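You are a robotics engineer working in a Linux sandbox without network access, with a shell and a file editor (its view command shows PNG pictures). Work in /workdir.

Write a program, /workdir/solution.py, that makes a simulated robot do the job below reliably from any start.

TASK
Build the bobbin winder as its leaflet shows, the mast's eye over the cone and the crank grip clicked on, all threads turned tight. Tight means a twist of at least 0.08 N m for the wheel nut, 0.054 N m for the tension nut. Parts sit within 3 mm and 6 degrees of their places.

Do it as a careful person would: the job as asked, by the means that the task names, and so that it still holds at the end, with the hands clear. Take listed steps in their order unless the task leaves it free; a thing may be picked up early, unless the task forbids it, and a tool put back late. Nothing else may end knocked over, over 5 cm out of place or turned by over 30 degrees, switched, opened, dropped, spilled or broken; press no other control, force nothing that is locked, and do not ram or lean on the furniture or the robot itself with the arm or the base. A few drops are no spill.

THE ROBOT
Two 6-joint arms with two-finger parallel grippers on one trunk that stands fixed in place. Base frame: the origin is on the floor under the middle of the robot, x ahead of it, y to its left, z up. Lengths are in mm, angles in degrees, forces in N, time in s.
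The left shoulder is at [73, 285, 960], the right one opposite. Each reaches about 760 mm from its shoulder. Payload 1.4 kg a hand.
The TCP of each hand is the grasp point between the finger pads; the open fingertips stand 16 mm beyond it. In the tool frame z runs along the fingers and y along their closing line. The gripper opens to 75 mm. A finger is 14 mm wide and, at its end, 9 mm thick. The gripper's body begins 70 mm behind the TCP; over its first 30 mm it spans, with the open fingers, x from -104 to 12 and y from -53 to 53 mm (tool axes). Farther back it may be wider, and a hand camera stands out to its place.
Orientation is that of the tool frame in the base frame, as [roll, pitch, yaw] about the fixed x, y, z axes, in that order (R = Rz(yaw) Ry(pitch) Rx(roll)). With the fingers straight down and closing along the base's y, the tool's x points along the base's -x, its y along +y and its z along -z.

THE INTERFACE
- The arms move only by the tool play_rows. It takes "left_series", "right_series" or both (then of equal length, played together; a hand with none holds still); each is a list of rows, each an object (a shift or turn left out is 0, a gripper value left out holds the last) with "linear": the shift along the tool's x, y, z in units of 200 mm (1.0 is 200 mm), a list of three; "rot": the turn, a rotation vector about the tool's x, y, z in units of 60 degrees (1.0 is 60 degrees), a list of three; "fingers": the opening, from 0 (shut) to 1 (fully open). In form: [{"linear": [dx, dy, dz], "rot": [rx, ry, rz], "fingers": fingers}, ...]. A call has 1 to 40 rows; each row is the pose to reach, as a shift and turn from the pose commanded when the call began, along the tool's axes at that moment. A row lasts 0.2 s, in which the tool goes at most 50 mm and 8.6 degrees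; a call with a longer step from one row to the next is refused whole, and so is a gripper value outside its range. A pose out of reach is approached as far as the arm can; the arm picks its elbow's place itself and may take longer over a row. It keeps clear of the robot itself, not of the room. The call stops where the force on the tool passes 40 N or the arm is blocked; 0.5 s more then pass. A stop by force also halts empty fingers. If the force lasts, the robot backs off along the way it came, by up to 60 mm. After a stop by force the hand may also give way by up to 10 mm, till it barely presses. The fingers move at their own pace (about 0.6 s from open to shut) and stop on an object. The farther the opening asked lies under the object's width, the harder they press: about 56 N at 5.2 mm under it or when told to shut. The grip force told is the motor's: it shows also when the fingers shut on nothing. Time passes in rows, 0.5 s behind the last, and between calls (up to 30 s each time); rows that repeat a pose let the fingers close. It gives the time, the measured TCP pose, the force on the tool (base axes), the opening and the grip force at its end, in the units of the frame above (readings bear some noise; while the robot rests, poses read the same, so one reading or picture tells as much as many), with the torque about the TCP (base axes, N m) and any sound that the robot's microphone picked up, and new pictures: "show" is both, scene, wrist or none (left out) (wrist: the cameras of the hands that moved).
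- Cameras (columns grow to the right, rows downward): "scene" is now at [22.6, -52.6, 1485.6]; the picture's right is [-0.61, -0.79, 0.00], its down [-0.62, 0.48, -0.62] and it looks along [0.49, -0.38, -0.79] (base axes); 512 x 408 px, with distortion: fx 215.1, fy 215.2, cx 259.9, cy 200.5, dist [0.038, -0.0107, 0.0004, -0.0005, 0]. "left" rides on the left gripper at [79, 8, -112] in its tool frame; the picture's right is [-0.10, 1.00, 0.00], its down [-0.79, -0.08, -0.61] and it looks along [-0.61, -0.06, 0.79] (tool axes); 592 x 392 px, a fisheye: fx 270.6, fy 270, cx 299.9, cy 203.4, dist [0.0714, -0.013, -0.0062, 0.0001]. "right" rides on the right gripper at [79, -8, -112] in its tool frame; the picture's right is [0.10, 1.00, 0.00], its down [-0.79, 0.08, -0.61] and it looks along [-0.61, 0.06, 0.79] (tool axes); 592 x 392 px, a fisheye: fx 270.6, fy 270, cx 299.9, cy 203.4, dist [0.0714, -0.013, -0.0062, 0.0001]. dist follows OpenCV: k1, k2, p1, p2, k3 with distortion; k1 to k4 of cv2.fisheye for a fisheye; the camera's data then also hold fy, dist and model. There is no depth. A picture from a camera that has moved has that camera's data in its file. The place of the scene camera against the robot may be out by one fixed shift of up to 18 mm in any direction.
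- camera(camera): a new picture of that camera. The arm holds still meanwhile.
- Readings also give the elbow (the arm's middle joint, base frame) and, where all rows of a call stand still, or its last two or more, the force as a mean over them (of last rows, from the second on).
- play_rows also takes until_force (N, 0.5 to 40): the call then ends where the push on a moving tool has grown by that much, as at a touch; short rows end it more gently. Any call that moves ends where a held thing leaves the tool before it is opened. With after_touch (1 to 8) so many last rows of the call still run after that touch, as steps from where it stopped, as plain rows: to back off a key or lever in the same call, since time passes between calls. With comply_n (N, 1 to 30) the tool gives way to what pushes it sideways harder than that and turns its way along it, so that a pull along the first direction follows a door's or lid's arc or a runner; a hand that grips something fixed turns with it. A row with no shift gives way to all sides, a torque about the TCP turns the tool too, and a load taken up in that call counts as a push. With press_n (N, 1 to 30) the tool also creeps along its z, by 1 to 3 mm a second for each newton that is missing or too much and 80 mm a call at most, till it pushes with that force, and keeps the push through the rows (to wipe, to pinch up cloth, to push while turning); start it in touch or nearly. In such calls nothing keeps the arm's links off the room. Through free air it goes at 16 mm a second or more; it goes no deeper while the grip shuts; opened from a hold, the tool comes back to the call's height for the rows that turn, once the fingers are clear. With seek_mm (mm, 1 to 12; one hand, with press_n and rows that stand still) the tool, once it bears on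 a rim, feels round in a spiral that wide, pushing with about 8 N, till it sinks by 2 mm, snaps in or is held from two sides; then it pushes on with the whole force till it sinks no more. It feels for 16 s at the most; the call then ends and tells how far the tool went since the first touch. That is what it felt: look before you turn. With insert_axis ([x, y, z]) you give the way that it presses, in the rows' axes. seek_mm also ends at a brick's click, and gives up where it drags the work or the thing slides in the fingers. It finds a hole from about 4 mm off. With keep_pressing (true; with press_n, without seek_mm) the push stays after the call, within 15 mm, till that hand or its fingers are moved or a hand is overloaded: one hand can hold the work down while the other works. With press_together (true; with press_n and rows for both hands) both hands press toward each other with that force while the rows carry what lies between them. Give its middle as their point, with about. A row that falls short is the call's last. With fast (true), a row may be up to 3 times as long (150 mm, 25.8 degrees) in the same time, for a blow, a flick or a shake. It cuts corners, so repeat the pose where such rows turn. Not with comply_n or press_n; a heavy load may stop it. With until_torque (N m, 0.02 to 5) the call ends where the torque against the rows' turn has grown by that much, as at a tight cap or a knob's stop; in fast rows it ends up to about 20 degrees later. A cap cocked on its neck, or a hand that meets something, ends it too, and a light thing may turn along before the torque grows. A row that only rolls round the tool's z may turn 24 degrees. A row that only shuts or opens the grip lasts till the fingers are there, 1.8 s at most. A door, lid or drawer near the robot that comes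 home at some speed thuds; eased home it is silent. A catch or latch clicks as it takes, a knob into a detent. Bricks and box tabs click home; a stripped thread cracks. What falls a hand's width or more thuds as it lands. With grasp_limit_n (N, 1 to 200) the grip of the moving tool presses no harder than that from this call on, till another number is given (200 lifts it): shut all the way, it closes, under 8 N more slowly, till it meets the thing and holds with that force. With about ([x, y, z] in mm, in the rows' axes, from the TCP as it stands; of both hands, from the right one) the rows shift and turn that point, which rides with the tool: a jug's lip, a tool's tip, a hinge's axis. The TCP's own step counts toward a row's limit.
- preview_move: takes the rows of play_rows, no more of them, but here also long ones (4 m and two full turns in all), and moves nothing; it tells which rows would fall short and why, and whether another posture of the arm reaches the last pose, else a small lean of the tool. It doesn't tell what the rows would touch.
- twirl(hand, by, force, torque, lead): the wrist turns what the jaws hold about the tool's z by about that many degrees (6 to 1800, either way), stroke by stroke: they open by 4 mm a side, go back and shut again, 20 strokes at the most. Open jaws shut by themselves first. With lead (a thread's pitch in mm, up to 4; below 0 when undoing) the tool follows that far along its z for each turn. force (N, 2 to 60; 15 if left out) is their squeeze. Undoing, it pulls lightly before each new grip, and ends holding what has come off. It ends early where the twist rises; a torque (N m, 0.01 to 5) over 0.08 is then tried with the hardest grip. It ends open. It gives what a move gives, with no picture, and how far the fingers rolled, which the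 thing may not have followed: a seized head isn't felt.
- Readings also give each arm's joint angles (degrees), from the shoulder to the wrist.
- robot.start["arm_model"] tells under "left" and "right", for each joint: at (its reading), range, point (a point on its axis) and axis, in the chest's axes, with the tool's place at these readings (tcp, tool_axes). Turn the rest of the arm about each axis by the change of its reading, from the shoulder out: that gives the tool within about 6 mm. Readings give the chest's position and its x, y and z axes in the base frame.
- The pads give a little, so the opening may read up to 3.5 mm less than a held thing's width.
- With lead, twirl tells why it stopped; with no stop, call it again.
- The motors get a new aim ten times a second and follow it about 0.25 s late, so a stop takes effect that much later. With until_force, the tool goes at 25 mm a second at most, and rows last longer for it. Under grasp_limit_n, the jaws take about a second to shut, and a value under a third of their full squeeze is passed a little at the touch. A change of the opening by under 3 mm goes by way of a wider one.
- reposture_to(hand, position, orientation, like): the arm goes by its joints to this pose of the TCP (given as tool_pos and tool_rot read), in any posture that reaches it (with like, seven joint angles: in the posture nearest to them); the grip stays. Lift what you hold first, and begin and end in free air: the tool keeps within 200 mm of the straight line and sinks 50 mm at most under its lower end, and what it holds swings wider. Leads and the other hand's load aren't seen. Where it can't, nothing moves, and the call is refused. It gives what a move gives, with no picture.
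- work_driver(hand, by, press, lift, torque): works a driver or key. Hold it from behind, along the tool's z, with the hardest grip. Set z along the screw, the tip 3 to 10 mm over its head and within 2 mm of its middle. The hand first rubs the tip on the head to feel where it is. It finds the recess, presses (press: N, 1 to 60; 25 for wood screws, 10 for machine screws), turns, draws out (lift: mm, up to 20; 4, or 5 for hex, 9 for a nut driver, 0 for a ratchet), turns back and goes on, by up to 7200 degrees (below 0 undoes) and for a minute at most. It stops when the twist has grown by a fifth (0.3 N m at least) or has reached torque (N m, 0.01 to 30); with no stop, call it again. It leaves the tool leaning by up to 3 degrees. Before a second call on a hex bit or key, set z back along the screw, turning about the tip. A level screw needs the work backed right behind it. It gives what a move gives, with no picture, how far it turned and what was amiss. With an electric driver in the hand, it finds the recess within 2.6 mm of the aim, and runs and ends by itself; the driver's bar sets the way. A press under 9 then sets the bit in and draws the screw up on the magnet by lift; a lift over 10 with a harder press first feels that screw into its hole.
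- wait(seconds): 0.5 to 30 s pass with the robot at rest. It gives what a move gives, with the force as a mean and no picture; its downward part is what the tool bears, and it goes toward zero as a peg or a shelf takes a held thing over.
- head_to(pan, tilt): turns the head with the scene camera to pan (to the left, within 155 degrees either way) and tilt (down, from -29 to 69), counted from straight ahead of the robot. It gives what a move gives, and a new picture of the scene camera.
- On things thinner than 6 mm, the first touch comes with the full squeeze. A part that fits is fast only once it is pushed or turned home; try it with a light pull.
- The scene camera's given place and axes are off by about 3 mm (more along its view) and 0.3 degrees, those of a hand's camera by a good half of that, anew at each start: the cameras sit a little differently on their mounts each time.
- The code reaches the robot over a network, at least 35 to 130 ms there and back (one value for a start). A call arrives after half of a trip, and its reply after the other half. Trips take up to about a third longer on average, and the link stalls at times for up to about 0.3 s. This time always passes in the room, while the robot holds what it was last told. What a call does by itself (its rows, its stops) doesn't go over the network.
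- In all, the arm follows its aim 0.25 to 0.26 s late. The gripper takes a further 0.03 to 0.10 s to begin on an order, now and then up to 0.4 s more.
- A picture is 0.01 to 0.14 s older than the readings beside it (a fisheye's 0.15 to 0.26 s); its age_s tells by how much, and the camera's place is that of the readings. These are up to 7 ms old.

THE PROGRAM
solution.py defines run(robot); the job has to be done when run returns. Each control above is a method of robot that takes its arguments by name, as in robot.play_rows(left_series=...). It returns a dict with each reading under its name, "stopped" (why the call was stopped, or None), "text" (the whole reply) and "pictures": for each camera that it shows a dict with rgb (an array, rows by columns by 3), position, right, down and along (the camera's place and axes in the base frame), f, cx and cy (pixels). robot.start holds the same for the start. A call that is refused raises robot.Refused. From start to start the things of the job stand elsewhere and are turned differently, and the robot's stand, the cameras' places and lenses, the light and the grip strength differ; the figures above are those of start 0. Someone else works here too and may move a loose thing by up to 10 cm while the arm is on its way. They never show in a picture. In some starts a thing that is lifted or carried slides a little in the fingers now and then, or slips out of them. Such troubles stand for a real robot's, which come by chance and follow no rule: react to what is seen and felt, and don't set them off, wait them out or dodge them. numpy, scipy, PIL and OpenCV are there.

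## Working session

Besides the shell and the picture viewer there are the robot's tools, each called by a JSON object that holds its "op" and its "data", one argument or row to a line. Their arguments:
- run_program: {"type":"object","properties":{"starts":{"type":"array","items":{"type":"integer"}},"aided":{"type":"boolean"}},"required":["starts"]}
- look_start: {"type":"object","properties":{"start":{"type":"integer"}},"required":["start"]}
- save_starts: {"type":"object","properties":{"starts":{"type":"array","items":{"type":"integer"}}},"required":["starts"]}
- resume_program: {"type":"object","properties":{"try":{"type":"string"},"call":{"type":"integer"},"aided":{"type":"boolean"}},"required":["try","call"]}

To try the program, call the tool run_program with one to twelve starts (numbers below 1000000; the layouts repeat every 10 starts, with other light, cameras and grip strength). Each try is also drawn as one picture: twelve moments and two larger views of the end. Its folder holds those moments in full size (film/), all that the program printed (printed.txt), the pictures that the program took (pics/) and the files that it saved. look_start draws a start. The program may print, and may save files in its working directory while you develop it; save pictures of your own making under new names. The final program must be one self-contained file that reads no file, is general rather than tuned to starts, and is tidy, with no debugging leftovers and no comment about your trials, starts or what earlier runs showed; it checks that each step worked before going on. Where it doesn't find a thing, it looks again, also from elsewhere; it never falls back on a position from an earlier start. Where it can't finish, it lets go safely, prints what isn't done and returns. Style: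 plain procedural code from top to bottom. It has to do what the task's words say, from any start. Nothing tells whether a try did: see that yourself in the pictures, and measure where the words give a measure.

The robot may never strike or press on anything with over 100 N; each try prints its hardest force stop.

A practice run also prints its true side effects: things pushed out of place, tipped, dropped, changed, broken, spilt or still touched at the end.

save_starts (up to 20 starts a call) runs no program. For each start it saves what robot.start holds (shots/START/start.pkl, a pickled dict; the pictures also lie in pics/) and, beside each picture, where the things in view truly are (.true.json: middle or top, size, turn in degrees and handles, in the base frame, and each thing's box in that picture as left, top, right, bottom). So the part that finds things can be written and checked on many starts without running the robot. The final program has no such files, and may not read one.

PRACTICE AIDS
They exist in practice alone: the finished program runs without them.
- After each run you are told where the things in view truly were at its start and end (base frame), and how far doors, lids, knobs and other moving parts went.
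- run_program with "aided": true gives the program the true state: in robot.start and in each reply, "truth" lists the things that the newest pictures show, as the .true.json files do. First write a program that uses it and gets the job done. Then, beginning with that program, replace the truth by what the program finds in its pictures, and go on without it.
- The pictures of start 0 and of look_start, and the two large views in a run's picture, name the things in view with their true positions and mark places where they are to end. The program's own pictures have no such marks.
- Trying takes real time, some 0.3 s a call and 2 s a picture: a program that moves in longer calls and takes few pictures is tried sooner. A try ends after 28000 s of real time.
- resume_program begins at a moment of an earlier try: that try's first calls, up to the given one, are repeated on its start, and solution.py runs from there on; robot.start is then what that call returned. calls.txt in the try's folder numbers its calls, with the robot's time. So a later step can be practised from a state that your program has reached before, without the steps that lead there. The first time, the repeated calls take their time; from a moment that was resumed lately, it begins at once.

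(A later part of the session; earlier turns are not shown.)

```bash
cd /workdir; cat src/e_room.py
```

```text
# ------------------------------------------------------------------ the room

LEAFLET_WIDTH, LEAFLET_LEAN = 416.0, 20.0
LEAFLET = [solid([(0.1, 0), (0.1, 312)], at=turn("y", LEAFLET_LEAN) @ shift(1.5, 0, 0), half=(1.5, LEAFLET_WIDTH / 2))]
TRUNK = [(box((-250, -400, 800), (165, 400, 855)), 8.0)] + [
    (solid([(55, -110), (55, 40)], at=shift(*shoulder(hand))), 8.0) for hand in HANDS]


def flat_map(view, frame, xs, ys):
    """The picture laid on a grid in the frame's xy plane, as log colours; NaN where it shows nothing."""
    x, y = np.meshgrid(xs, ys, indexing="ij")
    uv = pixels(view, apply(frame, np.stack([x, y, 0 * x], -1)))
    return np.where(shown(view, uv)[..., None], np.log(sample(view.rgb, uv).astype(np.float32) + 10), np.nan)


def band(grey, rows, columns):
    """For each cell, the mean over a rectangle that is given relative to it."""
    mean = cv2.blur(grey, (columns[1] - columns[0], rows[1] - rows[0]))
    return np.roll(mean, (-(rows[0] + rows[1]) // 2, -(columns[0] + columns[1]) // 2), (0, 1))


def best_place(view, centre, yaws, reach, rate, z=0.0):
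    """The level pose round centre that rate likes best; rate gets a grey map with cells of 4 mm."""
    grid, best = np.arange(-reach - 300, reach + 300, 4.0), (-np.inf, None)
    for yaw in yaws:
        frame = shift(centre[0], centre[1], TABLE) @ turn("z", yaw)
        grey = flat_map(view, frame @ shift(0, 0, z), grid, grid).mean(2)
        scores = rate(np.nan_to_num(grey, nan=np.nanmedian(grey)).astype(np.float32))[75:-75, 75:-75]
        i, j = np.unravel_index(np.argmax(scores), scores.shape)
        if scores[i, j] > best[0]:
            best = scores[i, j], frame @ shift(grid[i + 75], grid[j + 75], 0)
    return best


def rate_base(grey):
    """A dark, even plate of 260 x 100 mm with something lighter on all sides."""
    inside = np.maximum.reduce([band(grey, (a, a + 15), (-10, 10)) for a in (-30, -15, 0, 15)])
    sides = [band(grey, (a, a + 28), c) for a in (-28, 0) for c in ((-19, -15), (15, 19))]
    sides += [band(grey, r, (-10, 10)) for r in ((-39, -35), (35, 39))]
    steps = np.minimum(np.array(sides) - inside, 0.5)
    return steps.mean(0) + steps.min(0)


def rate_leaflet(grey):
    """The light foot of the leaflet, with the darker table before it."""
    steps = [band(grey, (0, 3), (c, c + 26)) - band(grey, (-3, 0), (c, c + 26)) for c in range(-52, 52, 26)]
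    return np.minimum(steps, 0.7).mean(0)


def centre_leaflet(view, leaflet):
    """Shifts the leaflet along its foot to where its two sides show."""
    ys, half = np.arange(-340, 340, 2.0), int(LEAFLET_WIDTH / 4)
    grey = flat_map(view, leaflet @ turn("y", LEAFLET_LEAN - 90), np.arange(10, 150, 4.0), ys).mean(2)
    rise = np.clip(np.nan_to_num(grey[:, 4:] - grey[:, :-4]), -0.5, 0.5).sum(0)
    return leaflet @ shift(0, ys[half + 2:][np.argmax(rise[:-2 * half] - rise[2 * half:])], 0)


def find_tape(view):
    """The bench's frame: on the rightmost yellow tape, with x along it and away from the robot."""
    ys, found = np.arange(-700, 500, 3.0), []
    for yaw in np.arange(-85, 85, 1.0):
        r, g, b = np.moveaxis(flat_map(view, turn("z", yaw) @ shift(0, 0, TABLE), np.arange(200, 900, 8.0), ys), 2, 0)
        yellow = np.nan_to_num(g - b - abs(r - g))
        ridge = np.clip(yellow - np.maximum(np.roll(yellow, 5, 1), np.roll(yellow, -5, 1)), -0.02, 0.25).mean(0)
        found += [(score, yaw, y) for score, y in zip(np.convolve(ridge, [0.25, 0.5, 0.25], "same"), ys) if score > 0.02]
    score, yaw, y = max(found, default=(0, 0, 0))
    score, yaw, y = max([f for f in found if f[0] > 0.6 * score and f[2] < y - 300] or [(score, yaw, y)])
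    return score, turn("z", yaw) @ shift(0, y, TABLE)


def find_bench(view):
    """The poses of the bench (level with the leaflet's foot), the leaflet and the base, or None."""
    tape_score, bench = find_tape(view)
    yaw = heading(bench[:3, 0])
    leaflet_score, leaflet = max((best_place(view, apply(bench, (x, -250, 0)), yaw + np.arange(-7, 8), 100, rate_leaflet)
                                  for x in (550, 700, 850)), key=lambda found: found[0])
    leaflet = centre_leaflet(view, leaflet)
    bench = bench @ shift((inv(bench) @ leaflet)[0, 3], 0, 0)
    _, base = best_place(view, apply(bench, (-170, -220, 0)), range(0, 180, 5), 140, rate_base, 15)
    base_score, base = best_place(view, base[:3, 3], heading(base[:3, 0]) + np.arange(-4, 5), 16, rate_base, 15)
    return (bench, leaflet, base) if tape_score > 0.04 and leaflet_score > 0.3 and base_score > 0.25 else None


def find_wall(views, bench):
    """How far right of the tape the table meets the side wall."""
    ys, steps = np.arange(-650, -550, 2.0), 0
    for view in views:
        grey = flat_map(view, bench, np.arange(-380, 120, 5.0), ys).mean(2)
        steps = steps + np.clip(np.nan_to_num(np.roll(grey, 3, 1) - np.roll(grey, -3, 1)), -0.3, 0.3).sum(0)
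    return -ys[4:-4][np.argmax(np.convolve(steps, np.ones(5), "same")[4:-4])]


def set_room(bench, leaflet, wall, doubt):
    """Notes the fixed obstacles, each with a padding for the doubt about its place."""
    job.bench, job.leaflet, job.wall = bench, leaflet, wall
    other_leaflet = [solid([(0.1, 0), (0.1, 312)], at=turn("y", LEAFLET_LEAN) @ shift(1.5, 380, 0), half=(1.5, 300))]
    job.room = [(box((-400, -1200, 700), (1500, 1200, TABLE)), 0.0), *TRUNK,
                (placed([box((-1500, -wall - 200, -100), (900, -wall, 900))], bench)[0], doubt),
                (placed(LEAFLET, leaflet)[0], doubt), (placed(other_leaflet, bench)[0], 22.0)]


def sight_gaps(eyes, target, slabs):
    """How narrowly the line from each eye to the target passes the obstacles."""
    share = np.linspace(0.1, 0.88, 20)[:, None]
    return clearance(eyes[..., None, :] + share * (target - eyes[..., None, :]), np.zeros(20), slabs, 15.0).min(-1)


def viewpoints(hand, target, distances):
    """Free tool poses from which the hand's camera shows the target above the fingers."""
    distance, tilt, yaw = (a.ravel() for a in np.meshgrid(distances, range(-30, 50, 10), range(-60, 61, 15)))
    middle = apply(job.arms[hand].mount, unit(np.array([0, -0.38, 1])) * distance[:, None])
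    tools = shift(*target) @ pointing(heading(target - shoulder(hand)) + yaw, tilt) @ pose(place=-middle)
    tools = tools[gaps_at(hand, tools, 75, obstacles(hand, parked=True), load_of(hand)).min(-1) > 25]
    return tools[sight_gaps((tools @ mount(hand))[:, :3, 3], target, slabs_of(TRUNK)) > 0] if len(tools) else tools


def rate_views(hand, target, distance, before=(), skip=()):
    """Viewpoints and their costs: best from this distance, steeply, and not as in the pictures before."""
    tools = viewpoints(hand, target, distance * np.array([1, 1.2, 1.5, 1.9]))
    if not len(tools):
        return tools, np.zeros(0)
    eyes = (tools @ mount(hand))[:, :3, 3]
    away = unit(eyes - target)
    cost = norm(eyes - target, axis=1) / distance + 1.2 * (1 - away[:, 2]) + (joints_for(hand, tools)[:, 5] / 130) ** 2
    cost += np.maximum(10 - sight_gaps(eyes, target, obstacles(skip=skip, room=False)), 0) / 8
    for view in before:
        cost += np.maximum(0.7 - norm(away - unit(view.T[:3, 3] - target), axis=1), 0) * 2
    return tools, cost


def look_at(target, distance, hands=HANDS, before=(), skip=()):
    """A picture of the target from the hand that sees it best."""
    options = [(c + 0.15 * is_parked(hand), hand, T) for hand in hands for T, c in zip(*rate_views(hand, target, distance, before, skip))]
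    if not options:
        raise Trouble("no hand can look at that place")
    _, hand, T = min(options, key=lambda option: option[0])
    travel(hand, T, None if job.arms[hand].holds else 75)
    return look(hand)


def scan_bench():
    """Pictures that cover the bench between the leaflet, the wall and the other kit."""
    targets = [apply(job.bench, (x, y, 10)) for y, xs in zip(np.linspace(30, 110 - job.wall, 3), [(-130, -320), (-320, -130), (-70, -300)])
               for x in xs]
    return [look_at(target, 270) for target in targets]


def others(thing, near, reach=260):
    """The solids of the other things round a place."""
    return [s for t in job.things if t is not thing and t.T is not None and norm(where(t)[:2, 3] - near[:2]) < reach
            for s in placed(t.shape, where(t))]


def sight_base(view, search=0.0, keep=True):
    """Fits the base in a picture, widening the search as needed, and keeps a good fit for the calibration."""
    base, cover = job.base, others(job.base, job.base.T[:3, 3])
    found = fit(view, base.shape, base.T, (0.6, 0.6, 0.6, 3, 3, 2), 0, cover)
    if search > 0 or found.score < 0.55:
        wide = [turn("z", a) @ shift(0, 0, z) for a in (-6, -3, 0, 3, 6) for z in (-12, 0, 12)]
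        again = fit(view, base.shape, base.T, (3, 3, 4, 30, 30, 12), search or 8, cover, wide if search else wide[7:8])
        found = again if again.score > found.score + 0.02 else found
    found.good = found.score > 0.5 and found.count > 70
    if found.good and keep:
        remember(found, base)
    return found


def where(thing):
    for hand, arm in job.arms.items():
        if arm.holds is thing:
            return tool(hand) @ thing.in_hand
    return thing.T


def calibrate_arm(hand):
    """Looks at the base from several sides; gives the pictures."""
    spots, views, been = viewpoints(hand, job.base.T[:3, 3], (230, 300, 380, 470)), [], []
    if not len(spots):
        return views
    distance = norm(spots[:, :3, 3] - job.base.T[:3, 3], axis=1)
    joints = joints_for(hand, spots)
    been.append(np.argmin(abs(distance - 220) + 3 * abs(joints[:, 5]) + abs(lean(spots) - 170)))
    for _ in range(5):
        been.append(np.argmax(norm(joints[:, None] - joints[been], axis=2).min(1) - 0.15 * distance))
    for spot in spots[been[:1] + sorted(been[1:], key=lambda i: joints[i, 5])]:
        travel(hand, spot, 75)
        view = look(hand)
        fingers = fit_fingers(view)
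        if fingers.score > 0.45:
            remember(fingers)
        known = sum(s.hand == hand and s.site is job.base for s in job.sightings)
        if not any(s.site for s in job.sightings):
            job.base.T = max((job.base.T @ turn("z", a) for a in (0, 180)),
                             key=lambda T: fit(view, job.base.shape, T, (3, 3, 4, 30, 30, 10), 45).score)
        sight_base(view, 45 if known < 2 else 20)
        calibrate()
        views.append(view)
    return views


def new_thing(kind, T=None):
    thing = Record(kind=kind, shape=SHAPES[kind], T=T, doubt=None, seat=None)
    job.things.append(thing)
    return thing


def wake(robot):
    """Takes over the robot's start readings and draws both arms back."""
    vars(job).clear()
    vars(job).update(robot=robot, things=[], sightings=[], heard=[], room=TRUNK, unknown=[], arms={
        hand: Record(q=None, aim=None, play=0.0, fault=USUAL_FAULT, holds=None) for hand in HANDS})
    note_readings(robot.start)
    for hand, arm in job.arms.items():
        arm.mount = inv(arm.aim) @ camera_pose(robot.start["pictures"][hand])
    for hand in HANDS:
        take_over(hand, robot.start)
    for hand in HANDS:
        slide(hand, parking(hand), 25)


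def survey_room():
    """Finds the bench and the base with the head camera, then calibrates both arms on the base."""
    first = job.robot.start["head pan, tilt"][0]
    for pan, tilt in ((first, 55), (first - 20, 50), (first + 20, 50), (0, 45)):
        scene = view_of(call("head_to", pan=pan, tilt=tilt)["pictures"]["scene"])
        found = find_bench(scene)
        if found:
            break
    else:
        raise Trouble("the bench and the winder's base were not found")
    bench, leaflet, base = found
    wall = find_wall([scene], bench)
    set_room(bench, leaflet, wall, 25.0)
    job.base, views = new_thing("base", base), []
    job.unknown = [(placed([box((-430, -wall, 0), (0, 150, 80))], bench)[0], 0.0)]
    for hand in sorted(HANDS, key=lambda h: norm(shoulder(h) - base[:3, 3])):
        views += calibrate_arm(hand)[:1]
    for view in scan_bench():
        sight_base(view, 20)
        views.append(view)
    calibrate()
    for view in views:
        view.T = eye_of(view)
    offset = shift(*(job.base.T - base)[:3, 3])
    set_room(offset @ bench, offset @ leaflet, find_wall(views, offset @ bench), 7.0)
    return views
```

```bash
cd /workdir; cat src/f_find.py
```

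```text
# ------------------------------------------------------------------ finding the parts

def on_bench(points, margin=0.0):
    """Which points lie over the part of the bench where the winder's parts can be."""
    x, y = np.moveaxis(apply(inv(job.bench), points)[..., :2], -1, 0)
    return (x > -430 + margin) & (x < 200) & (y > margin - job.wall) & (y < 160 - margin) & (
        apply(inv(job.leaflet), points)[..., 0] < 200 * (y < (inv(job.bench) @ job.leaflet)[1, 3] - LEAFLET_WIDTH / 2) - margin)


def tints(view):
    """For each pixel, how much lighter, redder and yellower than the table it is."""
    if not hasattr(view, "tints"):
        r, g, b = np.moveaxis(np.log(view.rgb.astype(np.float32) + 10), 2, 0)
        image = np.dstack([(r + g + b) / 3, r - g, g - b])
        uv = np.stack(np.meshgrid(np.arange(4, image.shape[1], 8.0), np.arange(4, image.shape[0], 8.0)), -1)
        table = shown(view, uv) & on_bench(at_height(view, uv, TABLE), 15).reshape(uv.shape[:2])
        cells = sample(image, uv)
        usual = np.median(cells[table if table.sum() > 20 else shown(view, uv)], 0)
        plain = (table & np.all(abs(cells - usual) < (0.35, 0.06, 0.06), -1)).astype(np.float32)
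        light = cv2.GaussianBlur(plain * (cells[..., 0] - usual[0]), (0, 0), 4) / (cv2.GaussianBlur(plain, (0, 0), 4) + 0.02)
        view.tints = image - usual
        view.tints[..., 0] -= cv2.resize(light, image.shape[1::-1])
    return view.tints


def silhouette(view, shape, T, cover):
    """Pixels that a shape at T covers, and the solids in cover leave open."""
    corners = pixels(view, np.vstack([apply(s.T, np.array([(x, y, z) for x in (-1, 1) for y in (-1, 1) for z in s.z[[0, -1]]])
                                            * np.r_[s.half + s.r.max(), 1]) for s in placed(shape, T)]))
    low, high = corners.min(0), corners.max(0)
    step = max(np.sqrt(np.prod(high - low) / 500), 0.7)
    uv = np.stack(np.meshgrid(np.arange(low[0], high[0], step), np.arange(low[1], high[1], step)), -1).reshape(-1, 2)
    uv = uv[shown(view, uv)] if len(uv) else uv
    if len(uv) < 10:
        return uv[:0]
    eye, along = view.T[:3, 3], rays(view, uv)
    covered = np.any([hides(s, eye + 1000 * along, eye) for s in placed(shape, T)], 0)
    for s in cover:
        covered &= ~hides(s, eye + (norm(T[:3, 3] - eye) - 12) * along, eye)
    return uv[covered]


def likeness(tint, kind):
    """How well pixels match the colour of this kind of thing, from 0 to 1."""
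    light, red, yellow = LOOKS[kind]
    hue = np.exp(-0.5 * ((tint[..., 1] - red) ** 2 + (tint[..., 2] - yellow) ** 2) / (0.05 + 0.22 * np.hypot(red, yellow)) ** 2)
    return hue * np.clip(tint[..., 0] / light, 0, 1) if light else hue


def sharpness(view, points):
    """How well a picture shows these points; zero where it doesn't."""
    eye = view.T[:3, 3]
    over_trunk = eye[0] + (points[..., 0] - eye[0]) * (eye[2] - 855) / (eye[2] - points[..., 2]) < 172
    return shown(view, pixels(view, points)) * ~(over_trunk & (eye[2] > 855)) * (200 / norm(points - eye, axis=-1)) ** 3


def best_views(views, point, count):
    rated = sorted(((sharpness(view, point + [(0, 0, 0), (12, 0, 0), (-12, 0, 0), (0, 12, 0), (0, -12, 0)]).min(), i)
                    for i, view in enumerate(views)), reverse=True)
    return [views[i] for rate, i in rated[:count] if rate > 0.15 * rated[0][0]]


def blur_of(view, thing):
    """The doubt about the camera's own pose, as it bears on a thing in the picture."""
    return np.diag(np.repeat([0.3, 0.5 + norm(thing.T[:3, 3] - view.T[:3, 3]) / 200], 3) ** 2)


def fit_thing(view, thing, search=0.0):
    cover = others(thing, thing.T[:3, 3])
    found = fit(view, thing.shape, thing.T, thing.doubt + blur_of(view, thing), search, cover)
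    covered = silhouette(view, thing.shape, found.T, cover)
    found.colour = likeness(sample(tints(view), covered), thing.kind).mean() if len(covered) else 0.0
    found.good = found.score > 0.42 and found.colour > 0.15
    return found


def sight(view, thing, search=0.0):
    """Fits a thing in a picture; a good fit corrects its pose and narrows the doubt about it."""
    found, blur = fit_thing(view, thing, search), blur_of(view, thing)
    if found.good:
        weight = found.info - found.info @ np.linalg.solve(found.info + inv(blur), found.info)
        thing.T = thing.T @ motion(thing.doubt @ np.linalg.solve(thing.doubt + blur, step_of(inv(thing.T) @ found.T)))
        thing.doubt = inv(inv(thing.doubt) + weight)
    return found


def suppose(thing, T, across, tipping=0.3, high=0.3):
    """Takes a thing to be at T, give or take so many mm across, degrees of tipping and mm in height."""
    round_ = lean(T) < 20 and thing.kind not in ("board", "block", "wheel", "mast")
    frame = np.kron(np.eye(2), T[:3, :3])
    thing.T, thing.doubt = T, frame.T @ np.diag(np.square([tipping, tipping, 0.3 if round_ else 3, across, across, high])) @ frame


def middle_of(thing):
    return apply(thing.T, (-12, -8, 90) if thing.kind == "mast" else (0, 0, thing.shape[0].z[-1] / 2))


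CELL = 2.0
BENCH_GRID = np.stack(np.meshgrid(np.arange(-450, 200, CELL), np.arange(-640, 180, CELL), [0], indexing="ij"), -1)[:, :, 0]


def bench_map(views, kind, height):
    """Points of the bench at this height, and how much all pictures together show this kind's colour there."""
    points = apply(job.bench, BENCH_GRID + height * UP)
    total, weights = np.zeros(points.shape[:2]), np.full(points.shape[:2], 0.01)
    for view in views:
        if height not in view.maps:
            view.maps[height] = pixels(view, points).astype(np.float32), sharpness(view, points).astype(np.float16)
        uv, weight = view.maps[height]
        total += weight * cv2.remap(likeness(tints(view), kind).astype(np.float32), uv, None, cv2.INTER_LINEAR)
        weights += weight
    return points, (total / weights).astype(np.float32)


def patches(views, kind, height, half, radius, count, taken):
    """Level poses, best first, of patches of this kind's colour that have the form of a rounded slab."""
    points, like = bench_map(views, kind, height)
    side = np.arange(-int((max(half) + radius + 14) / CELL), int((max(half) + radius + 14) / CELL) + 1) * CELL
    cells, yaws, scores = np.stack(np.meshgrid(side, side, indexing="ij"), -1), np.arange(0, 180, min(180, 330 / (max(half) + 1e-9))), []
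    for yaw in yaws:
        out = norm(np.maximum(abs(cells @ turn("z", yaw)[:2, :2]) - half, 0), axis=-1) - radius
        inside, around = out < 0, (out > 4) & (out < 12)
        scores.append(cv2.filter2D(like, -1, (inside / inside.sum() - 1.3 * around / around.sum()).astype(np.float32)))
    best, found = np.max(scores, 0) * on_bench(points) * np.exp(-(np.maximum(BENCH_GRID[..., 1] - 20, 0) / 70) ** 2), []
    for thing in taken:
        s = placed(thing.shape, thing.T)[0]
        best[norm(np.maximum(abs(apply(inv(s.T), points))[..., :2] - s.half, 0), axis=-1) < s.r.max() + 3] = 0
    while len(found) < count and best.max() > 0.04:
        i, j = np.unravel_index(np.argmax(best), best.shape)
        yaw = heading(job.bench[:3, 0]) + yaws[np.argmax([score[i, j] for score in scores])]
        found.append((best[i, j], shift(*points[i, j, :2], TABLE) @ turn("z", yaw)))
        best[norm(points - points[i, j], axis=-1) < radius + max(half) + 10] = 0
    return found


def judge(views, thing, search):
    """A guess: how well the thing, as it is supposed to be, explains its best pictures, and its fitted pose."""
    fits = [sight(view, thing, search) for view in best_views(views, middle_of(thing), 3)]
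    return Record(rating=sum(found.score + 0.25 * found.colour for found in fits) / (len(fits) + 0.1), T=thing.T, doubt=thing.doubt)


def upright(thing):
    return thing.T is not None and lean(thing.T) < 20


def first(kind):
    return next((thing for thing in job.things if thing.kind == kind and thing.T is not None), None)


def turn_to_crank(views, wheel):
    """Turns the wheel's pose to where the light top of its crank pin shows."""
    poses, light = wheel.T @ turn("z", np.arange(0, 360, 1.5)), 0
    tops = apply(poses, [(*CRANK, CRANK_TOP)])[:, 0]
    for view in best_views(views, wheel.T[:3, 3], 3):
        tint = cv2.GaussianBlur(tints(view), (0, 0), 1.2)
        top, foot = (sample(tint, pixels(view, tops - down * UP)) for down in (0, 13))
        free = ~np.any([np.zeros(len(tops), bool)] + [hides(s, tops, view.T[:3, 3], 3) for s in others(wheel, tops[0]) + placed(wheel.shape[:1], wheel.T)], 0)
        rim = sample(tint, pixels(view, np.roll(tops, 7, 0))) + sample(tint, pixels(view, np.roll(tops, -7, 0)))
        light = light + free * shown(view, pixels(view, tops)) * (top[:, 0] - rim[:, 0] / 2 - 0.3 * abs(top[:, 1]) + 0.15 * rim[:, 1])
    wheel.T = poses[np.argmax(light)]


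def guess_upright(views, thing):
    """Guesses about a thing that stands on the table or on one of the board's stands."""
    body, board = thing.shape[0], first("board")
    taken = [t for t in job.things if t is not thing and upright(t) and (t is not board or LOOKS[thing.kind] == WOOD)]
    found, guesses = patches(views, thing.kind, 6 * round(min(0.6 * body.z[-1], 24) / 6), body.half, body.r.max(), 9, taken), []
    places = [(strength, T) for strength, T in found if strength > 0.25 * found[0][0]]
    if board and thing.kind in ("washer", "disc"):
        places += [(0.8, T) for T in board.T @ shift(np.array([-60, 0, 60]), 0, STAND)
                   if all(norm((T - t.T)[:2, 3]) > 15 for t in taken)]
    for strength, T in places:
        suppose(thing, T, 7)
        if thing.kind == "wheel":
            judge(views, thing, 16)
            turn_to_crank(views, thing)
            suppose(thing, thing.T, 4)
        guesses.append(judge(views, thing, 6 + 0.3 * max(body.r.max(), body.z[-1] / 2, body.half.min())))
        guesses[-1].rating += 0.25 * strength
    return guesses


def guess_rod(views, rod):
    """Guesses about the rod in either end of its block."""
    guesses, block = [], first("block")
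    for x in (-25, 25) if block else ():
        suppose(rod, block.T @ shift(x, 0, 6), 1.5, 1.5)
        guesses.append(judge(views, rod, 3))
    return guesses


def ridge(views, starts, ends, radius):
    """How clearly the pictures show a thin bar between each start and end."""
    total = 0
    for view in views:
        points = starts[..., None, :] + np.linspace(0.1, 0.9, 14)[:, None] * (ends - starts)[..., None, :]
        across = unit(np.cross((ends - starts)[..., None, :], points - view.T[:3, 3]))
        uv = pixels(view, points)
        step = pixels(view, points + across) - uv
        reach = radius + 2 / norm(step, axis=-1, keepdims=True)
        middle, left, right = (sample(tints(view), uv + side * reach * step) for side in (0, 1, -1))
        contrast = np.minimum(norm(middle - left, axis=-1), norm(middle - right, axis=-1)) - 2 * abs(middle[..., 1:]).max(-1) * 0.2
        total = total + (np.clip(contrast, 0, 0.3) * shown(view, uv)).mean(-1)
    return total / max(len(views), 1) / 0.3


def guess_mast(views, mast):
    """Guesses about the lying mast: first its black foot, then its stem, then its arm."""
    guesses, taken = [], [t for t in job.things if t is not mast and upright(t) and t.kind not in ("block", "rod")]
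    for strength, foot in patches(views, "tyre", 6, np.array([16.0, 0.0]), 4.5, 5, taken):
        yaw, rise, side = (a.ravel() for a in np.meshgrid(np.r_[-13:14, 167:194], np.arange(-2, 13, 2.0), (-2, 0, 2)))
        poses = foot @ turn("z", yaw) @ shift(0, side, 5) @ turn("y", 90 - rise) @ shift(0, 0, -MAST_FOOT / 2)
        near = best_views(views, foot[:3, 3], 4)
        stems = ridge(near, apply(poses, [(0, 0, MAST_FOOT)])[:, 0], apply(poses, [(0, 0, MAST_TOP)])[:, 0], 2) - rise / 300
        if stems.max() > 0.15:
            roll, along = (a.ravel() for a in np.meshgrid(np.arange(0, 360, 4.0), np.arange(-9, 10, 1.5)))
            poses = poses[np.argmax(stems)] @ shift(0, 0, along) @ turn("z", roll)
            bend, eye = np.moveaxis(apply(poses, [(0, 0, MAST_TOP), (*MAST_EYE, MAST_TOP)]), 1, 0)
            arms = ridge(best_views(views, bend.mean(0), 4), bend, eye, 2) * (eye[:, 2] > TABLE + 1) - (eye[:, 2] - TABLE) / 500
            suppose(mast, poses[np.argmax(arms)], 4, 3.5, 1.5)
            guesses.append(judge(views, mast, 0))
            guesses[-1].rating += 0.2 * (strength + stems.max() + arms.max())
    return guesses


def guesses_about(views, thing):
    guesses = {"mast": guess_mast, "rod": guess_rod}.get(thing.kind, guess_upright)(views, thing)
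    thing.T = None
    return sorted(guesses, key=lambda guess: -guess.rating)


def find(views, thing):
    """Finds a thing in these pictures; where they leave a doubt, it adds closer ones of the likeliest places."""
    checked = []
    for _ in range(6):
        guesses = guesses_about(views, thing)
        if not guesses:
            return False
        best = guesses[0]
        rival = max([g.rating for g in guesses if norm((g.T - best.T)[:3, 3]) > 15 and thing.kind != "disc"], default=0)
        unchecked = [g for g in guesses if all(norm((g.T - T)[:3, 3]) > 25 for T in checked)]
        if best.rating > max(0.8, rival + 0.2) or best.rating > 0.7 and not any(g is best for g in unchecked):
            thing.T, thing.doubt = best.T, best.doubt
            return True
        if not unchecked:
            return False
        thing.T = unchecked[0].T
        checked.append(thing.T)
        views.append(look_at(middle_of(thing), 200, before=best_views(views, middle_of(thing), 1), skip=[thing]))
    thing.T = None
    return False


def find_parts(views):
    """Finds the plainest things first, since they tell where the others can't be."""
    for kind in ("wheel", "cone", "board", "block", "rod", "washer", "disc", "disc", "seat", "crank grip", "bobbin",
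                 "tension nut", "tyre", "wheel nut", "mast", "spindle", "spring"):
        find(views, new_thing(kind))
```

```bash
cd /workdir; cat src/g_plan.py; cat dev/hook.py dev/aid.py dev/exp7.py dev/lg.sh dev/sub.py
```

```text
# ------------------------------------------------------------------ choosing a grasp

# For each kind: its width where it is held, and how far over its foot the fingers' lowest corner may be.
GRIPS = {"washer": (22, [-2]), "wheel": (26, [13]), "wheel nut": (22, [2]), "crank grip": (17, [17]),
         "spindle": (18, [12]), "tyre": (27, [2]), "bobbin": (20, [1]), "disc": (26, [-2]), "spring": (11, [4]),
         "tension nut": (18, [2]), "rod": (6, [35, 50, 65]), "seat": (20, [10]), "cone": (29, [45, 62]),
         "mast": (4, [48, 70, 95, 120])}
MAST_ARM_HOLDS = [SHAPES["mast"][2].T @ shift(0, 0, along) for along in (10, 25, 40)]
TILTS, SPINS = np.r_[-150:-20:10, -20:60:5, 60:151:10], np.arange(0, 360, 10.0)
PAD = 9.0           # from the TCP to the middle of the fingertips
MARGIN = 14.0       # by which the fingers open wider than a part
LIFT = 40.0
HOPELESS = 200.0    # a cost at which a move isn't tried


def grasps_of(part, T):
    """Tool poses in the frame of a part at T, by hold and tilt, and by spin."""
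    holds = [shift(0, 0, low) for low in GRIPS[part.kind][1]] + (MAST_ARM_HOLDS if part.kind == "mast" else [])
    holds = np.array([hold @ turn("z", heading((T @ hold)[2])) for hold in holds])
    height = 7 * (abs(np.cos(np.radians(TILTS))) + abs(np.sin(np.radians(TILTS))))
    tilted = shift(0, 0, height) @ pointing(0, TILTS) @ shift(0, 0, -PAD)
    return (holds[:, None, None] @ turn("z", SPINS) @ tilted[:, None]).reshape(-1, len(SPINS), 4, 4)


def floor_under(points, below, part):
    """The height of the table, or of the highest flat top lower than below, under each point."""
    floor = np.full(points.shape[:-1], TABLE)
    for thing in job.things:
        for s in placed(thing.shape[:1], thing.T) if thing is not part and upright(thing) else ():
            if s.r[0] + s.half.min() > 20:
                top = s.T[2, 3] + s.z[1]
                over = norm(np.maximum(abs(apply(inv(s.T), points)[..., :2]) - s.half, 0), axis=-1) < s.r[0] + 2
                floor = np.where(over & (top < below), np.maximum(floor, top), floor)
    return floor


def over_floor(tools, part):
    """How far the tools must be raised to clear what the part lies on, and how far the fingertips then reach under their middle."""
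    tips = apply(tools, [(x, side * (GRIPS[part.kind][0] / 2 + y), 16) for y in (1, 6) for side in (1, -1) for x in (7, -7)])
    middle = apply(tools, [(0, 0, PAD)])[..., 2]
    floor = floor_under(tips, middle + 2, part)
    lift = np.maximum((floor - tips[..., 2]).max(-1), 0)
    higher = np.maximum(tips[..., :2, 2].min(-1), tips[..., 2:4, 2].min(-1))
    return lift, np.maximum(middle[..., 0], floor.max(-1) + 3) - lift - higher


def tools_for(part, T, grasps):
    return shift(0, 0, over_floor(T @ grasps, part)[0]) @ T @ grasps


def backed_off(tools):
    return shift(0, 0, 12) @ tools @ shift(0, 0, -40)


def crowding(middles, radii, slabs):
    """The cost of coming near the slabs; the first axis counts the poses along one way."""
    return 30 * np.sum(np.exp(-np.maximum(clearance(middles, radii, slabs, 15.0).min(0), -12) / 3) - np.exp(-5), -1)


def rate_tools(hand, tools, part, rise, slabs, own=()):
    """The cost of coming to each tool pose with open fingers, and of going up from it by rise."""
    ways = np.array([shift(0, 0, 4) @ tools, tools @ shift(0, 0, -18), backed_off(tools)]
                    + [shift(0, 0, up) @ tools for up in np.linspace(0, rise, int(rise / 30) + 2)[1:]])
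    q = joints_for(hand, ways)
    room, cost = room_in_joints(hand, q).min(0), np.full(tools.shape[:-2], np.inf)
    fine = (room > 0) & (tools[..., 2, 2] < 0.1)
    for some in np.array_split(np.flatnonzero(fine), fine.sum() // 400 + 1) if fine.any() else ():
        joints, count = q.reshape(len(ways), -1, 6)[:, some], 2 * len(FINGER_BALLS)
        middles, radii = arm_balls(hand, joints, hand_balls(GRIPS[part.kind][0] + MARGIN))
        cost.flat[some] = (crowding(middles[..., :count, :], radii[:count], slabs[1:]) + crowding(middles[:3], radii, own)
                           + crowding(middles[..., count:, :], radii[count:] + 3, slabs)
                           + np.maximum(8 - room.flat[some], 0) + np.sum((joints[0, :, 4:] / (45, 75)) ** 2, -1))
    return cost


def rate_sight(hand, tools, spots, part):
    """The cost of what stands between the hand's camera and these spots."""
    eyes = (tools @ mount(hand))[..., :3, 3]
    return 1.5 * np.maximum(8 - sight_gaps(eyes, spots[..., None, :], obstacles(skip=[part], room=False)), 0)


def rate_taking(hand, part, T, skip=()):
    """The grasps with which a part at T can be taken, and their costs."""
    grasps = grasps_of(part, T)
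    tools, bite = tools_for(part, T, grasps), over_floor(T @ grasps, part)[1]
    cost, fine = np.full(bite.shape, np.inf), bite > 0.3
    cost[fine] = 40 * np.exp(-bite[fine] / 1.2) + rate_tools(
        hand, tools[fine], part, LIFT, obstacles(hand, [part, *skip], parked=True), slabs_of([(s, 0) for s in placed(part.shape, T)]))
    fine = cost < HOPELESS
    if fine.any():
        cost[fine] += rate_sight(hand, tools[fine], apply(tools[fine], [(0, 0, PAD)])[:, 0], part)
    if len(part.shape) == 1:
        fine &= cost == cost.min(1, keepdims=True)
    order = np.argsort(cost[fine])[:200]
    return grasps[fine][order], cost[fine][order]


def rate_aiming(hand, grasps):
    """The cost of guiding a part's foot in these grasps: the camera must show it, and steeply."""
    eye = grasps @ mount(hand)
    slant = np.degrees(np.arccos(unit(eye[..., :3, 3])[..., 2]))
    sideways, down, _ = np.moveaxis(unit(inv(eye)[..., :3, 3]), -1, 0)
    return ((slant / 55) ** 8 + (norm(grasps[..., :3, 3], axis=-1) / 50) ** 2
            + 200 * np.maximum(np.maximum(down - 0.15, -0.55 - down), np.maximum(abs(sideways) - 0.4, 0)))


def rate_putting(hand, part, grasps, goal):
    """The cost of bringing the part to each of the goal's poses (columns) in each grasp (rows)."""
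    tools = goal.poses @ grasps[:, None]
    cost = rate_tools(hand, tools, part, goal.rise, obstacles(hand, [part], parked=True)) + goal.costs
    fine = cost < HOPELESS
    if goal.step and fine.any():
        up = shift(0, 0, goal.step.mouth - goal.step.rest + 4)
        cost[fine] += rate_sight(hand, up @ tools[fine], (up @ goal.poses[0])[:3, 3], part)
        cost += rate_aiming(hand, grasps)[:, None]
    return cost


def with_stroke(cost):
    """Adds to the cost of each spin that of turning on clockwise from it."""
    ahead = np.maximum.accumulate([np.roll(cost, k, -1) for k in range(1, 17)])
    return cost + 0.6 * np.minimum(ahead - np.minimum(cost, HOPELESS), 60).clip(0).mean(0)


def rate_carrying(part, T, goal):
    """For each of the goal's poses, the best plan to bring the part there from T."""
    plans = [Record(cost=np.inf, to=to) for to in goal.poses]
    for hand in HANDS:
        grasps, taking = rate_taking(hand, part, T)
        if len(grasps):
            putting = rate_putting(hand, part, grasps, goal)
            costs = taking[:, None] + (with_stroke(putting) if goal.step and goal.step.twist else putting)
            for plan, column in zip(plans, costs.T):
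                if column.min() < plan.cost:
                    vars(plan).update(cost=column.min(), hand=hand, grasp=grasps[np.argmin(column)])
    return sorted(plans, key=lambda plan: plan.cost)


def goal_of(step, part):
    """The poses in which a step may leave its part, with their costs and the height to come down from."""
    yaws, costs = SPINS, 0.0
    if step.kind == "wheel":
        yaws = np.arange(100.0, 261, 20)
        costs = (abs(wrap(heading(job.base.T[:3, 0]) + yaws - heading(-job.base.T[:3, 3]))) / 60) ** 2
    if step.kind == "mast":
        yaws = np.array([yaw for yaw in (0, 90, 180, 270) if part.seat is None or abs(wrap(yaw - heading(part.seat[:3, 0]))) > 45])
        costs = 30.0 * (yaws != 0)
    place = apply(first(step.host).T, (*step.at, step.rest))
    return Record(poses=pose(job.base.T[:3, :3], place) @ turn("z", yaws), costs=costs, rise=step.top - step.rest + 15, step=step)


def free_places(part, count):
    """A goal of some poses in which the part can rest on the table, away from everything else."""
    rests = np.eye(4)[None]
    if part.kind == "wheel":
        rests = turn("z", np.arange(0, 360, 45))
    if part.kind == "mast":
        rests = (turn("z", np.arange(0, 360, 20))[:, None] @ shift(-90, 0, 5.6) @ turn("y", 91)
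                 @ turn("z", np.array([94, -94]) - heading(MAST_EYE))).reshape(-1, 4, 4)
    x, y = np.meshgrid(np.arange(-400, -20, 20.0), np.arange(60 - job.wall, -10, 20.0))
    poses = (job.bench @ shift(x.ravel(), y.ravel(), 0)[:, None] @ rests).reshape(-1, 4, 4)
    poses[:, 2, 3] += TABLE - job.bench[2, 3]
    poses = np.random.default_rng(len(job.sightings)).permutation(poses)[:4000]
    balls = part_balls(part.shape)
    middles = apply(poses, balls[:, :3])
    gaps = clearance(middles, balls[:, 3], obstacles(skip=[part])[1:], 70.0).min(-1)
    reach = np.min([norm(middles.mean(1) - shoulder(hand), axis=-1) for hand in HANDS], 0)
    costs = 40 * np.exp(-gaps / 14) + 100 * (~on_bench(middles, 25).all(1) | (middles[..., 0].min(1) < 270) | (gaps < 12))
    chosen = np.argsort(np.round((costs + ((reach - 460) / 60) ** 2) / 5), kind="stable")[:count]
    return Record(poses=poses[chosen], costs=costs[chosen], rise=LIFT, step=None)


def plan_detour(part, goal):
    """The best plan to lay the part down elsewhere, with the cost of taking it on from there to the goal."""
    plans = [plan for plan in rate_carrying(part, part.T, free_places(part, 60 if part.kind == "mast" else 12))[:14] if plan.cost < HOPELESS]
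    for plan in plans:
        plan.onward = min(rate_carrying(part, plan.to, goal)[0].cost, HOPELESS) if goal else 0.0
    return min(plans, key=lambda plan: plan.cost + plan.onward, default=None)


def hindrance(part):
    """The loose thing that lies on the part or on the base, or badly hinders taking the part, or None."""
    def cost_without(skip):
        return min(np.min(rate_taking(hand, part, part.T, skip)[1], initial=HOPELESS) for hand in HANDS)

    balls, cost = part_balls(placed(part.shape, part.T)), cost_without([])
    over_base = np.vstack([part_balls(placed([bar((-110, y, 10), (120, y, 10), 6)], job.base.T)) for y in (-48, -24, 0, 24, 48)])
    balls = np.vstack([balls, over_base])
    for thing in sorted(job.things, key=lambda t: t.kind != "mast"):
        if thing is not part and thing.kind in GRIPS and thing.T is not None and thing.seat is None:
            slabs = slabs_of([(s, 0) for s in placed(thing.shape, thing.T)])
            on_top = clearance(balls[:, :3] + np.arange(4, 60, 5)[:, None, None] * UP, balls[:, 3], slabs).min() < 1
            near = norm(middle_of(thing) - middle_of(part)) < 220
            if on_top and not upright(thing) or near and cost > 30 and cost_without([thing]) < cost - 25:
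                return thing
    return None

# ---- dev only
import pickle as _pk, time as _time, sys as _sys, traceback as _tb, os as _os
np.set_printoptions(precision=2,suppress=True,linewidth=200)
class _Proxy:
    def __init__(s,robot): s.r=robot; s.start=robot.start; s.Refused=robot.Refused; s.n=0; s.f=open('calls.pkl','wb'); s.truth={}; s.note('start',{},robot.start); s.last=robot.start
    def note(s,name,k,r):
        if r.get('truth'): s.newest=r['truth']
        for t in r.get('truth',[]):
            key=t['name']
            if key=='tension disc':
                ds=[k_ for k_ in s.truth if k_.startswith(key)]; near=[k_ for k_ in ds if norm(np.subtract(s.truth[k_]['centre'],t['centre']))<5]
                key=near[0] if near else key+str(len(ds))
            s.truth[key]=t
        rr=dict(r); rr['pictures']={c:{a:b for a,b in p.items() if a!='rgb'} for c,p in r.get('pictures',{}).items()}
        _pk.dump(('call',s.n,name,k,rr),s.f); s.f.flush(); s.last=r if 'clock' in r else s.last
    def __getattr__(s,name):
        def f(**k):
            s.n+=1; r=getattr(s.r,name)(**k); s.note(name,k,r); return r
        return f
def log(*a):
    t=' '.join(str(round(float(x),2)) if isinstance(x,(float,np.floating)) else str(x) for x in a)
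    with open('log.txt','a') as f: f.write(f'[{job.robot.n} {job.robot.last["clock"]:.0f}] {t}\n')
def save(*a): _pk.dump(a,job.robot.f); job.robot.f.flush()
_view_of=view_of
def view_of(picture,hand=None):
    v=_view_of(picture,hand); v.n=job.robot.n; save('view',v.n,{k:x for k,x in vars(v).items() if k not in('rgb','open','slopes','maps','tints')},{h:(a.fault,a.mount) for h,a in job.arms.items()}); return v
_fit=fit
def fit(view,shape,T,spread,search=0.,cover=(),guesses=(np.eye(4),)):
    f=_fit(view,shape,T,spread,search,cover,guesses); name=[k for k,x in SHAPES.items() if x is shape]; f.name=name
    if _sys._getframe(1).f_code.co_name not in _QUIET: save('fit',view.n,name[0] if name else shape,T,f.T,f.score,f.count,view.T,list(cover))
    return f
_QUIET=set()
def checkpoint(tag):
    log('CHECKPOINT',tag); st={k:v for k,v in vars(job).items() if k not in('robot',)}
    _pk.dump((st,job.robot.truth),open(f'ckpt_{job.robot.n}.pkl','wb'))
def restore(robot,path):
    st,truth=_pk.load(open(path,'rb')); vars(job).clear(); vars(job).update(st); job.robot=robot; robot.truth=truth; robot.n=int(path.split('_')[-1][:-4]); robot.newest=[]
    for t in job.things:
        if t.kind in SHAPES and not getattr(t,'own_shape',False): t.shape=SHAPES[t.kind]
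_run=globals().get('run')
def run(robot):
    p=_Proxy(robot); job.robot=p; t0=_time.process_time()
    try: (globals().get('main') or _run)(p)
    except Exception: log(_tb.format_exc()); print(_tb.format_exc()[-400:])
    log('END cpu',_time.process_time()-t0)
def sounds(): return [l for l in job.robot.last['text'].split(chr(10)) if not l.startswith(('left','right','chest','head','clock'))]
def resume(robot,run,n): restore(robot,_glob.glob(f'/workdir/runs/{run}_*/ckpt_{n}.pkl')[0])
import glob as _glob
NAMES={'washer':'thrust washer','wheel':'drive wheel','wheel nut':'wheel nut','crank grip':'crank grip','spindle':'winder spindle','tyre':'rubber tyre','bobbin':'plastic bobbin','disc':'tension disc0','disc2':'tension disc1','spring':'tension spring','tension nut':'tension nut','rod':'cone rod','seat':'cone seat','cone':'winding cone'}
def true_base():
    b=job.robot.truth.get('winder base'); return b and shift(*b['centre'][:2],TABLE)@turn('z',b['yaw'])
def true_of(part,origin=None):
    if true_base() is None or where(part) is None: return None
    n=NAMES.get(part.kind,'thread mast').rstrip('0'); off=true_base()@inv(job.base.T); p=apply(off,where(part)[:3,3])
    ts=[t for t in job.robot.newest if t['name']==n]
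    if not ts: return None
    t=min(ts,key=lambda t:norm(np.array(t['centre'])-p)); c=apply(inv(true_base()),t['centre'])
    c=c-[0,0,t['size'][2]/2] if part.kind!='mast' else c-(inv(job.base.T)@where(part))[:3,:3]@[-29,-20.5,79]
    return np.r_[c-(0 if origin is None else origin),t['tilt'],wrap(t['yaw']-heading(true_base()[:3,0]))].round(1)
def inb(T): return (inv(job.base.T)@T)[:3,3]
def tl(T): return int(round(180-lean(T)))
def wrapf(name,after=None,before=None):
    f=globals()[name]
    def g(*a,**k):
        if before: before(*a,**k)
        r=f(*a,**k)
        if after: after(r,*a,**k)
        return r
    globals()[name]=g
_QUIET|={'sight_held_'}
def _m(r,hand,part,step,touching=False):
    log('  touch' if touching else '  near',r[1].round(1),'true',true_of(part,inb(first(step.host).T@shift(*step.at,step.mouth))),'lean',round(lean(where(part)),1),'slip',step_of(inv(part.grasped)@part.in_hand)[3:].round(1),'sc',job.hs,job.bs,'F',np.round(job.robot.last[hand+'_wrist_force']))
wrapf('measure',_m)
wrapf('sight_held',lambda r,*a,**k:setattr(job,'hs',round(r.score,2)))
wrapf('sight_base',lambda r,*a,**k:setattr(job,'bs',round(r.score,2)))
wrapf('pick',lambda r,hand,part,G:log(' picked w',job.arms[hand].width,job.arms[hand].squeeze,'sc',job.hs,'slip',step_of(inv(part.grasped)@part.in_hand).round(1),'err',true_of(part,inb(where(part)))),lambda hand,part,G:log(' pick',part.kind,hand,'tilt',tl(part.T@G),'at',G[:3,3].round(0)))
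def _ft(r,view,thing,search=0.):
    c=_sys._getframe(2).f_code.co_name; c2=_sys._getframe(3).f_code.co_name
    if c=='pick' or c2=='inspect': log('  see',thing.kind,c if c=='pick' else c2,'sc',r.score,'col',r.colour,'moved',(r.T-thing.T)[:3,3].round(1))
wrapf('fit_thing',_ft)
wrapf('find',lambda r,views,th:log(' find',th.kind,r,len(views),true_of(th,inb(th.T)) if r else ''))
wrapf('find_again',None,lambda th:log(' FIND AGAIN',th.kind))
wrapf('lay_down',lambda r,hand,part,T:log(' laid',part.kind,T[:3,3].round(0),'err',true_of(part,inb(T))))
wrapf('is_seated',lambda r,hand,part,step:log(' seated',r,'true',true_of(part,np.r_[inb(first(step.host).T@shift(*step.at,0))[:2],0])))
wrapf('sight_mounted',lambda r,view,base,thing,*a:log('   mounted',thing.kind,r.score,r.count,(inv(base)@r.T)[:3,3].round(1),'lean',round(lean(inv(base)@r.T),1)) if a else None)
def _o(r,hand,centre,deg,*a,**k):
    if deg<0: log('  stroke',deg,'M',r[hand+'_moment'],'lag',(joints_for(hand,job.arms[hand].aim,AS_READ)-job.arms[hand].q).round(1),'w',job.arms[hand].width,r['stopped'])
wrapf('orbit',_o)
wrapf('push_down',lambda r,hand,p,n:log('  push',n,'F',job.robot.last[hand+'_wrist_force'],'tool',tool(hand)[:3,3].round(1)))
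def _c(r,control,**k):
    s=[l for l in sounds() if l.strip() and 'picture' not in l]
    if r.get('stopped') or any(w in r['text'] for w in ('click','thud','crack','heard','sound')): log('  TEXT',r.get('stopped'),s)
wrapf('call',_c)
def begin(robot):
    wake(robot); views=survey_room()
    for h in HANDS: log(h,job.arms[h].fault.round(1),sum(s.hand==h and s.site is not None for s in job.sightings))
    if true_base() is not None: log('base off',step_of(inv(true_base())@job.base.T),'wall',job.wall)
    find_parts(views); job.unknown=[]; checkpoint('survey')
def do_steps(which,tries=3):
    out=''
    for i in which:
        step=STEPS[i]; part=next(t for t in job.things if t.kind==step.kind and (t.seat is None or t.kind=='mast')); ok=False
        for n in range(tries):
            log('STEP',i,step.kind,n)
            try:
                if fit_on(part,step): ok=True; break
            except Trouble as e:
                log('TROUBLE',e)
                try: recover(part)
                except Trouble as e: log('TROUBLE in recover',e)
        out+=f'{step.kind}:{n if ok else "FAIL"} '
        if any(a.holds for a in job.arms.values()): break
        checkpoint(step.kind)
    print(out)

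def main(robot):
    begin(robot)
    k=int(_os.getcwd().split('start')[-1])%10
    do_steps({0:[0,1,2,3,14],3:[4,5,6,7,8,9,10],7:[11,12,13,14]}.get(k),2)
#!/bin/sh
# lg.sh start [from-line-pattern]
f=$(ls -d /workdir/runs/*_start$1 | tail -1)/log.txt
if [ -n "$2" ]; then sed -n "/$2/,\$p" $f; else cat $f; fi | sed 's/np.float64//g; s/  */ /g; s/\[ /[/g; s/\. / /g; s/\.\]/]/g; s/-0 /0 /g; s/; the commanded.*//' | cut -c1-${W:-170}
def sub(f,a,b,n=1):
    f=[x for x in __import__('glob').glob('/workdir/src/*.py') if x.split('/')[-1].startswith(f)][0] if '/' not in f else f
    s=open(f).read(); assert a in s,(f,a); open(f,'w').write(s.replace(a,b,n))
def between(f,a,b,new):
    f=[x for x in __import__('glob').glob('/workdir/src/*.py') if x.split('/')[-1].startswith(f)][0] if '/' not in f else f
    s=open(f).read(); i=s.index(a); j=s.index(b,i+1) if b else len(s); open(f,'w').write(s[:i]+new+s[j:])
```

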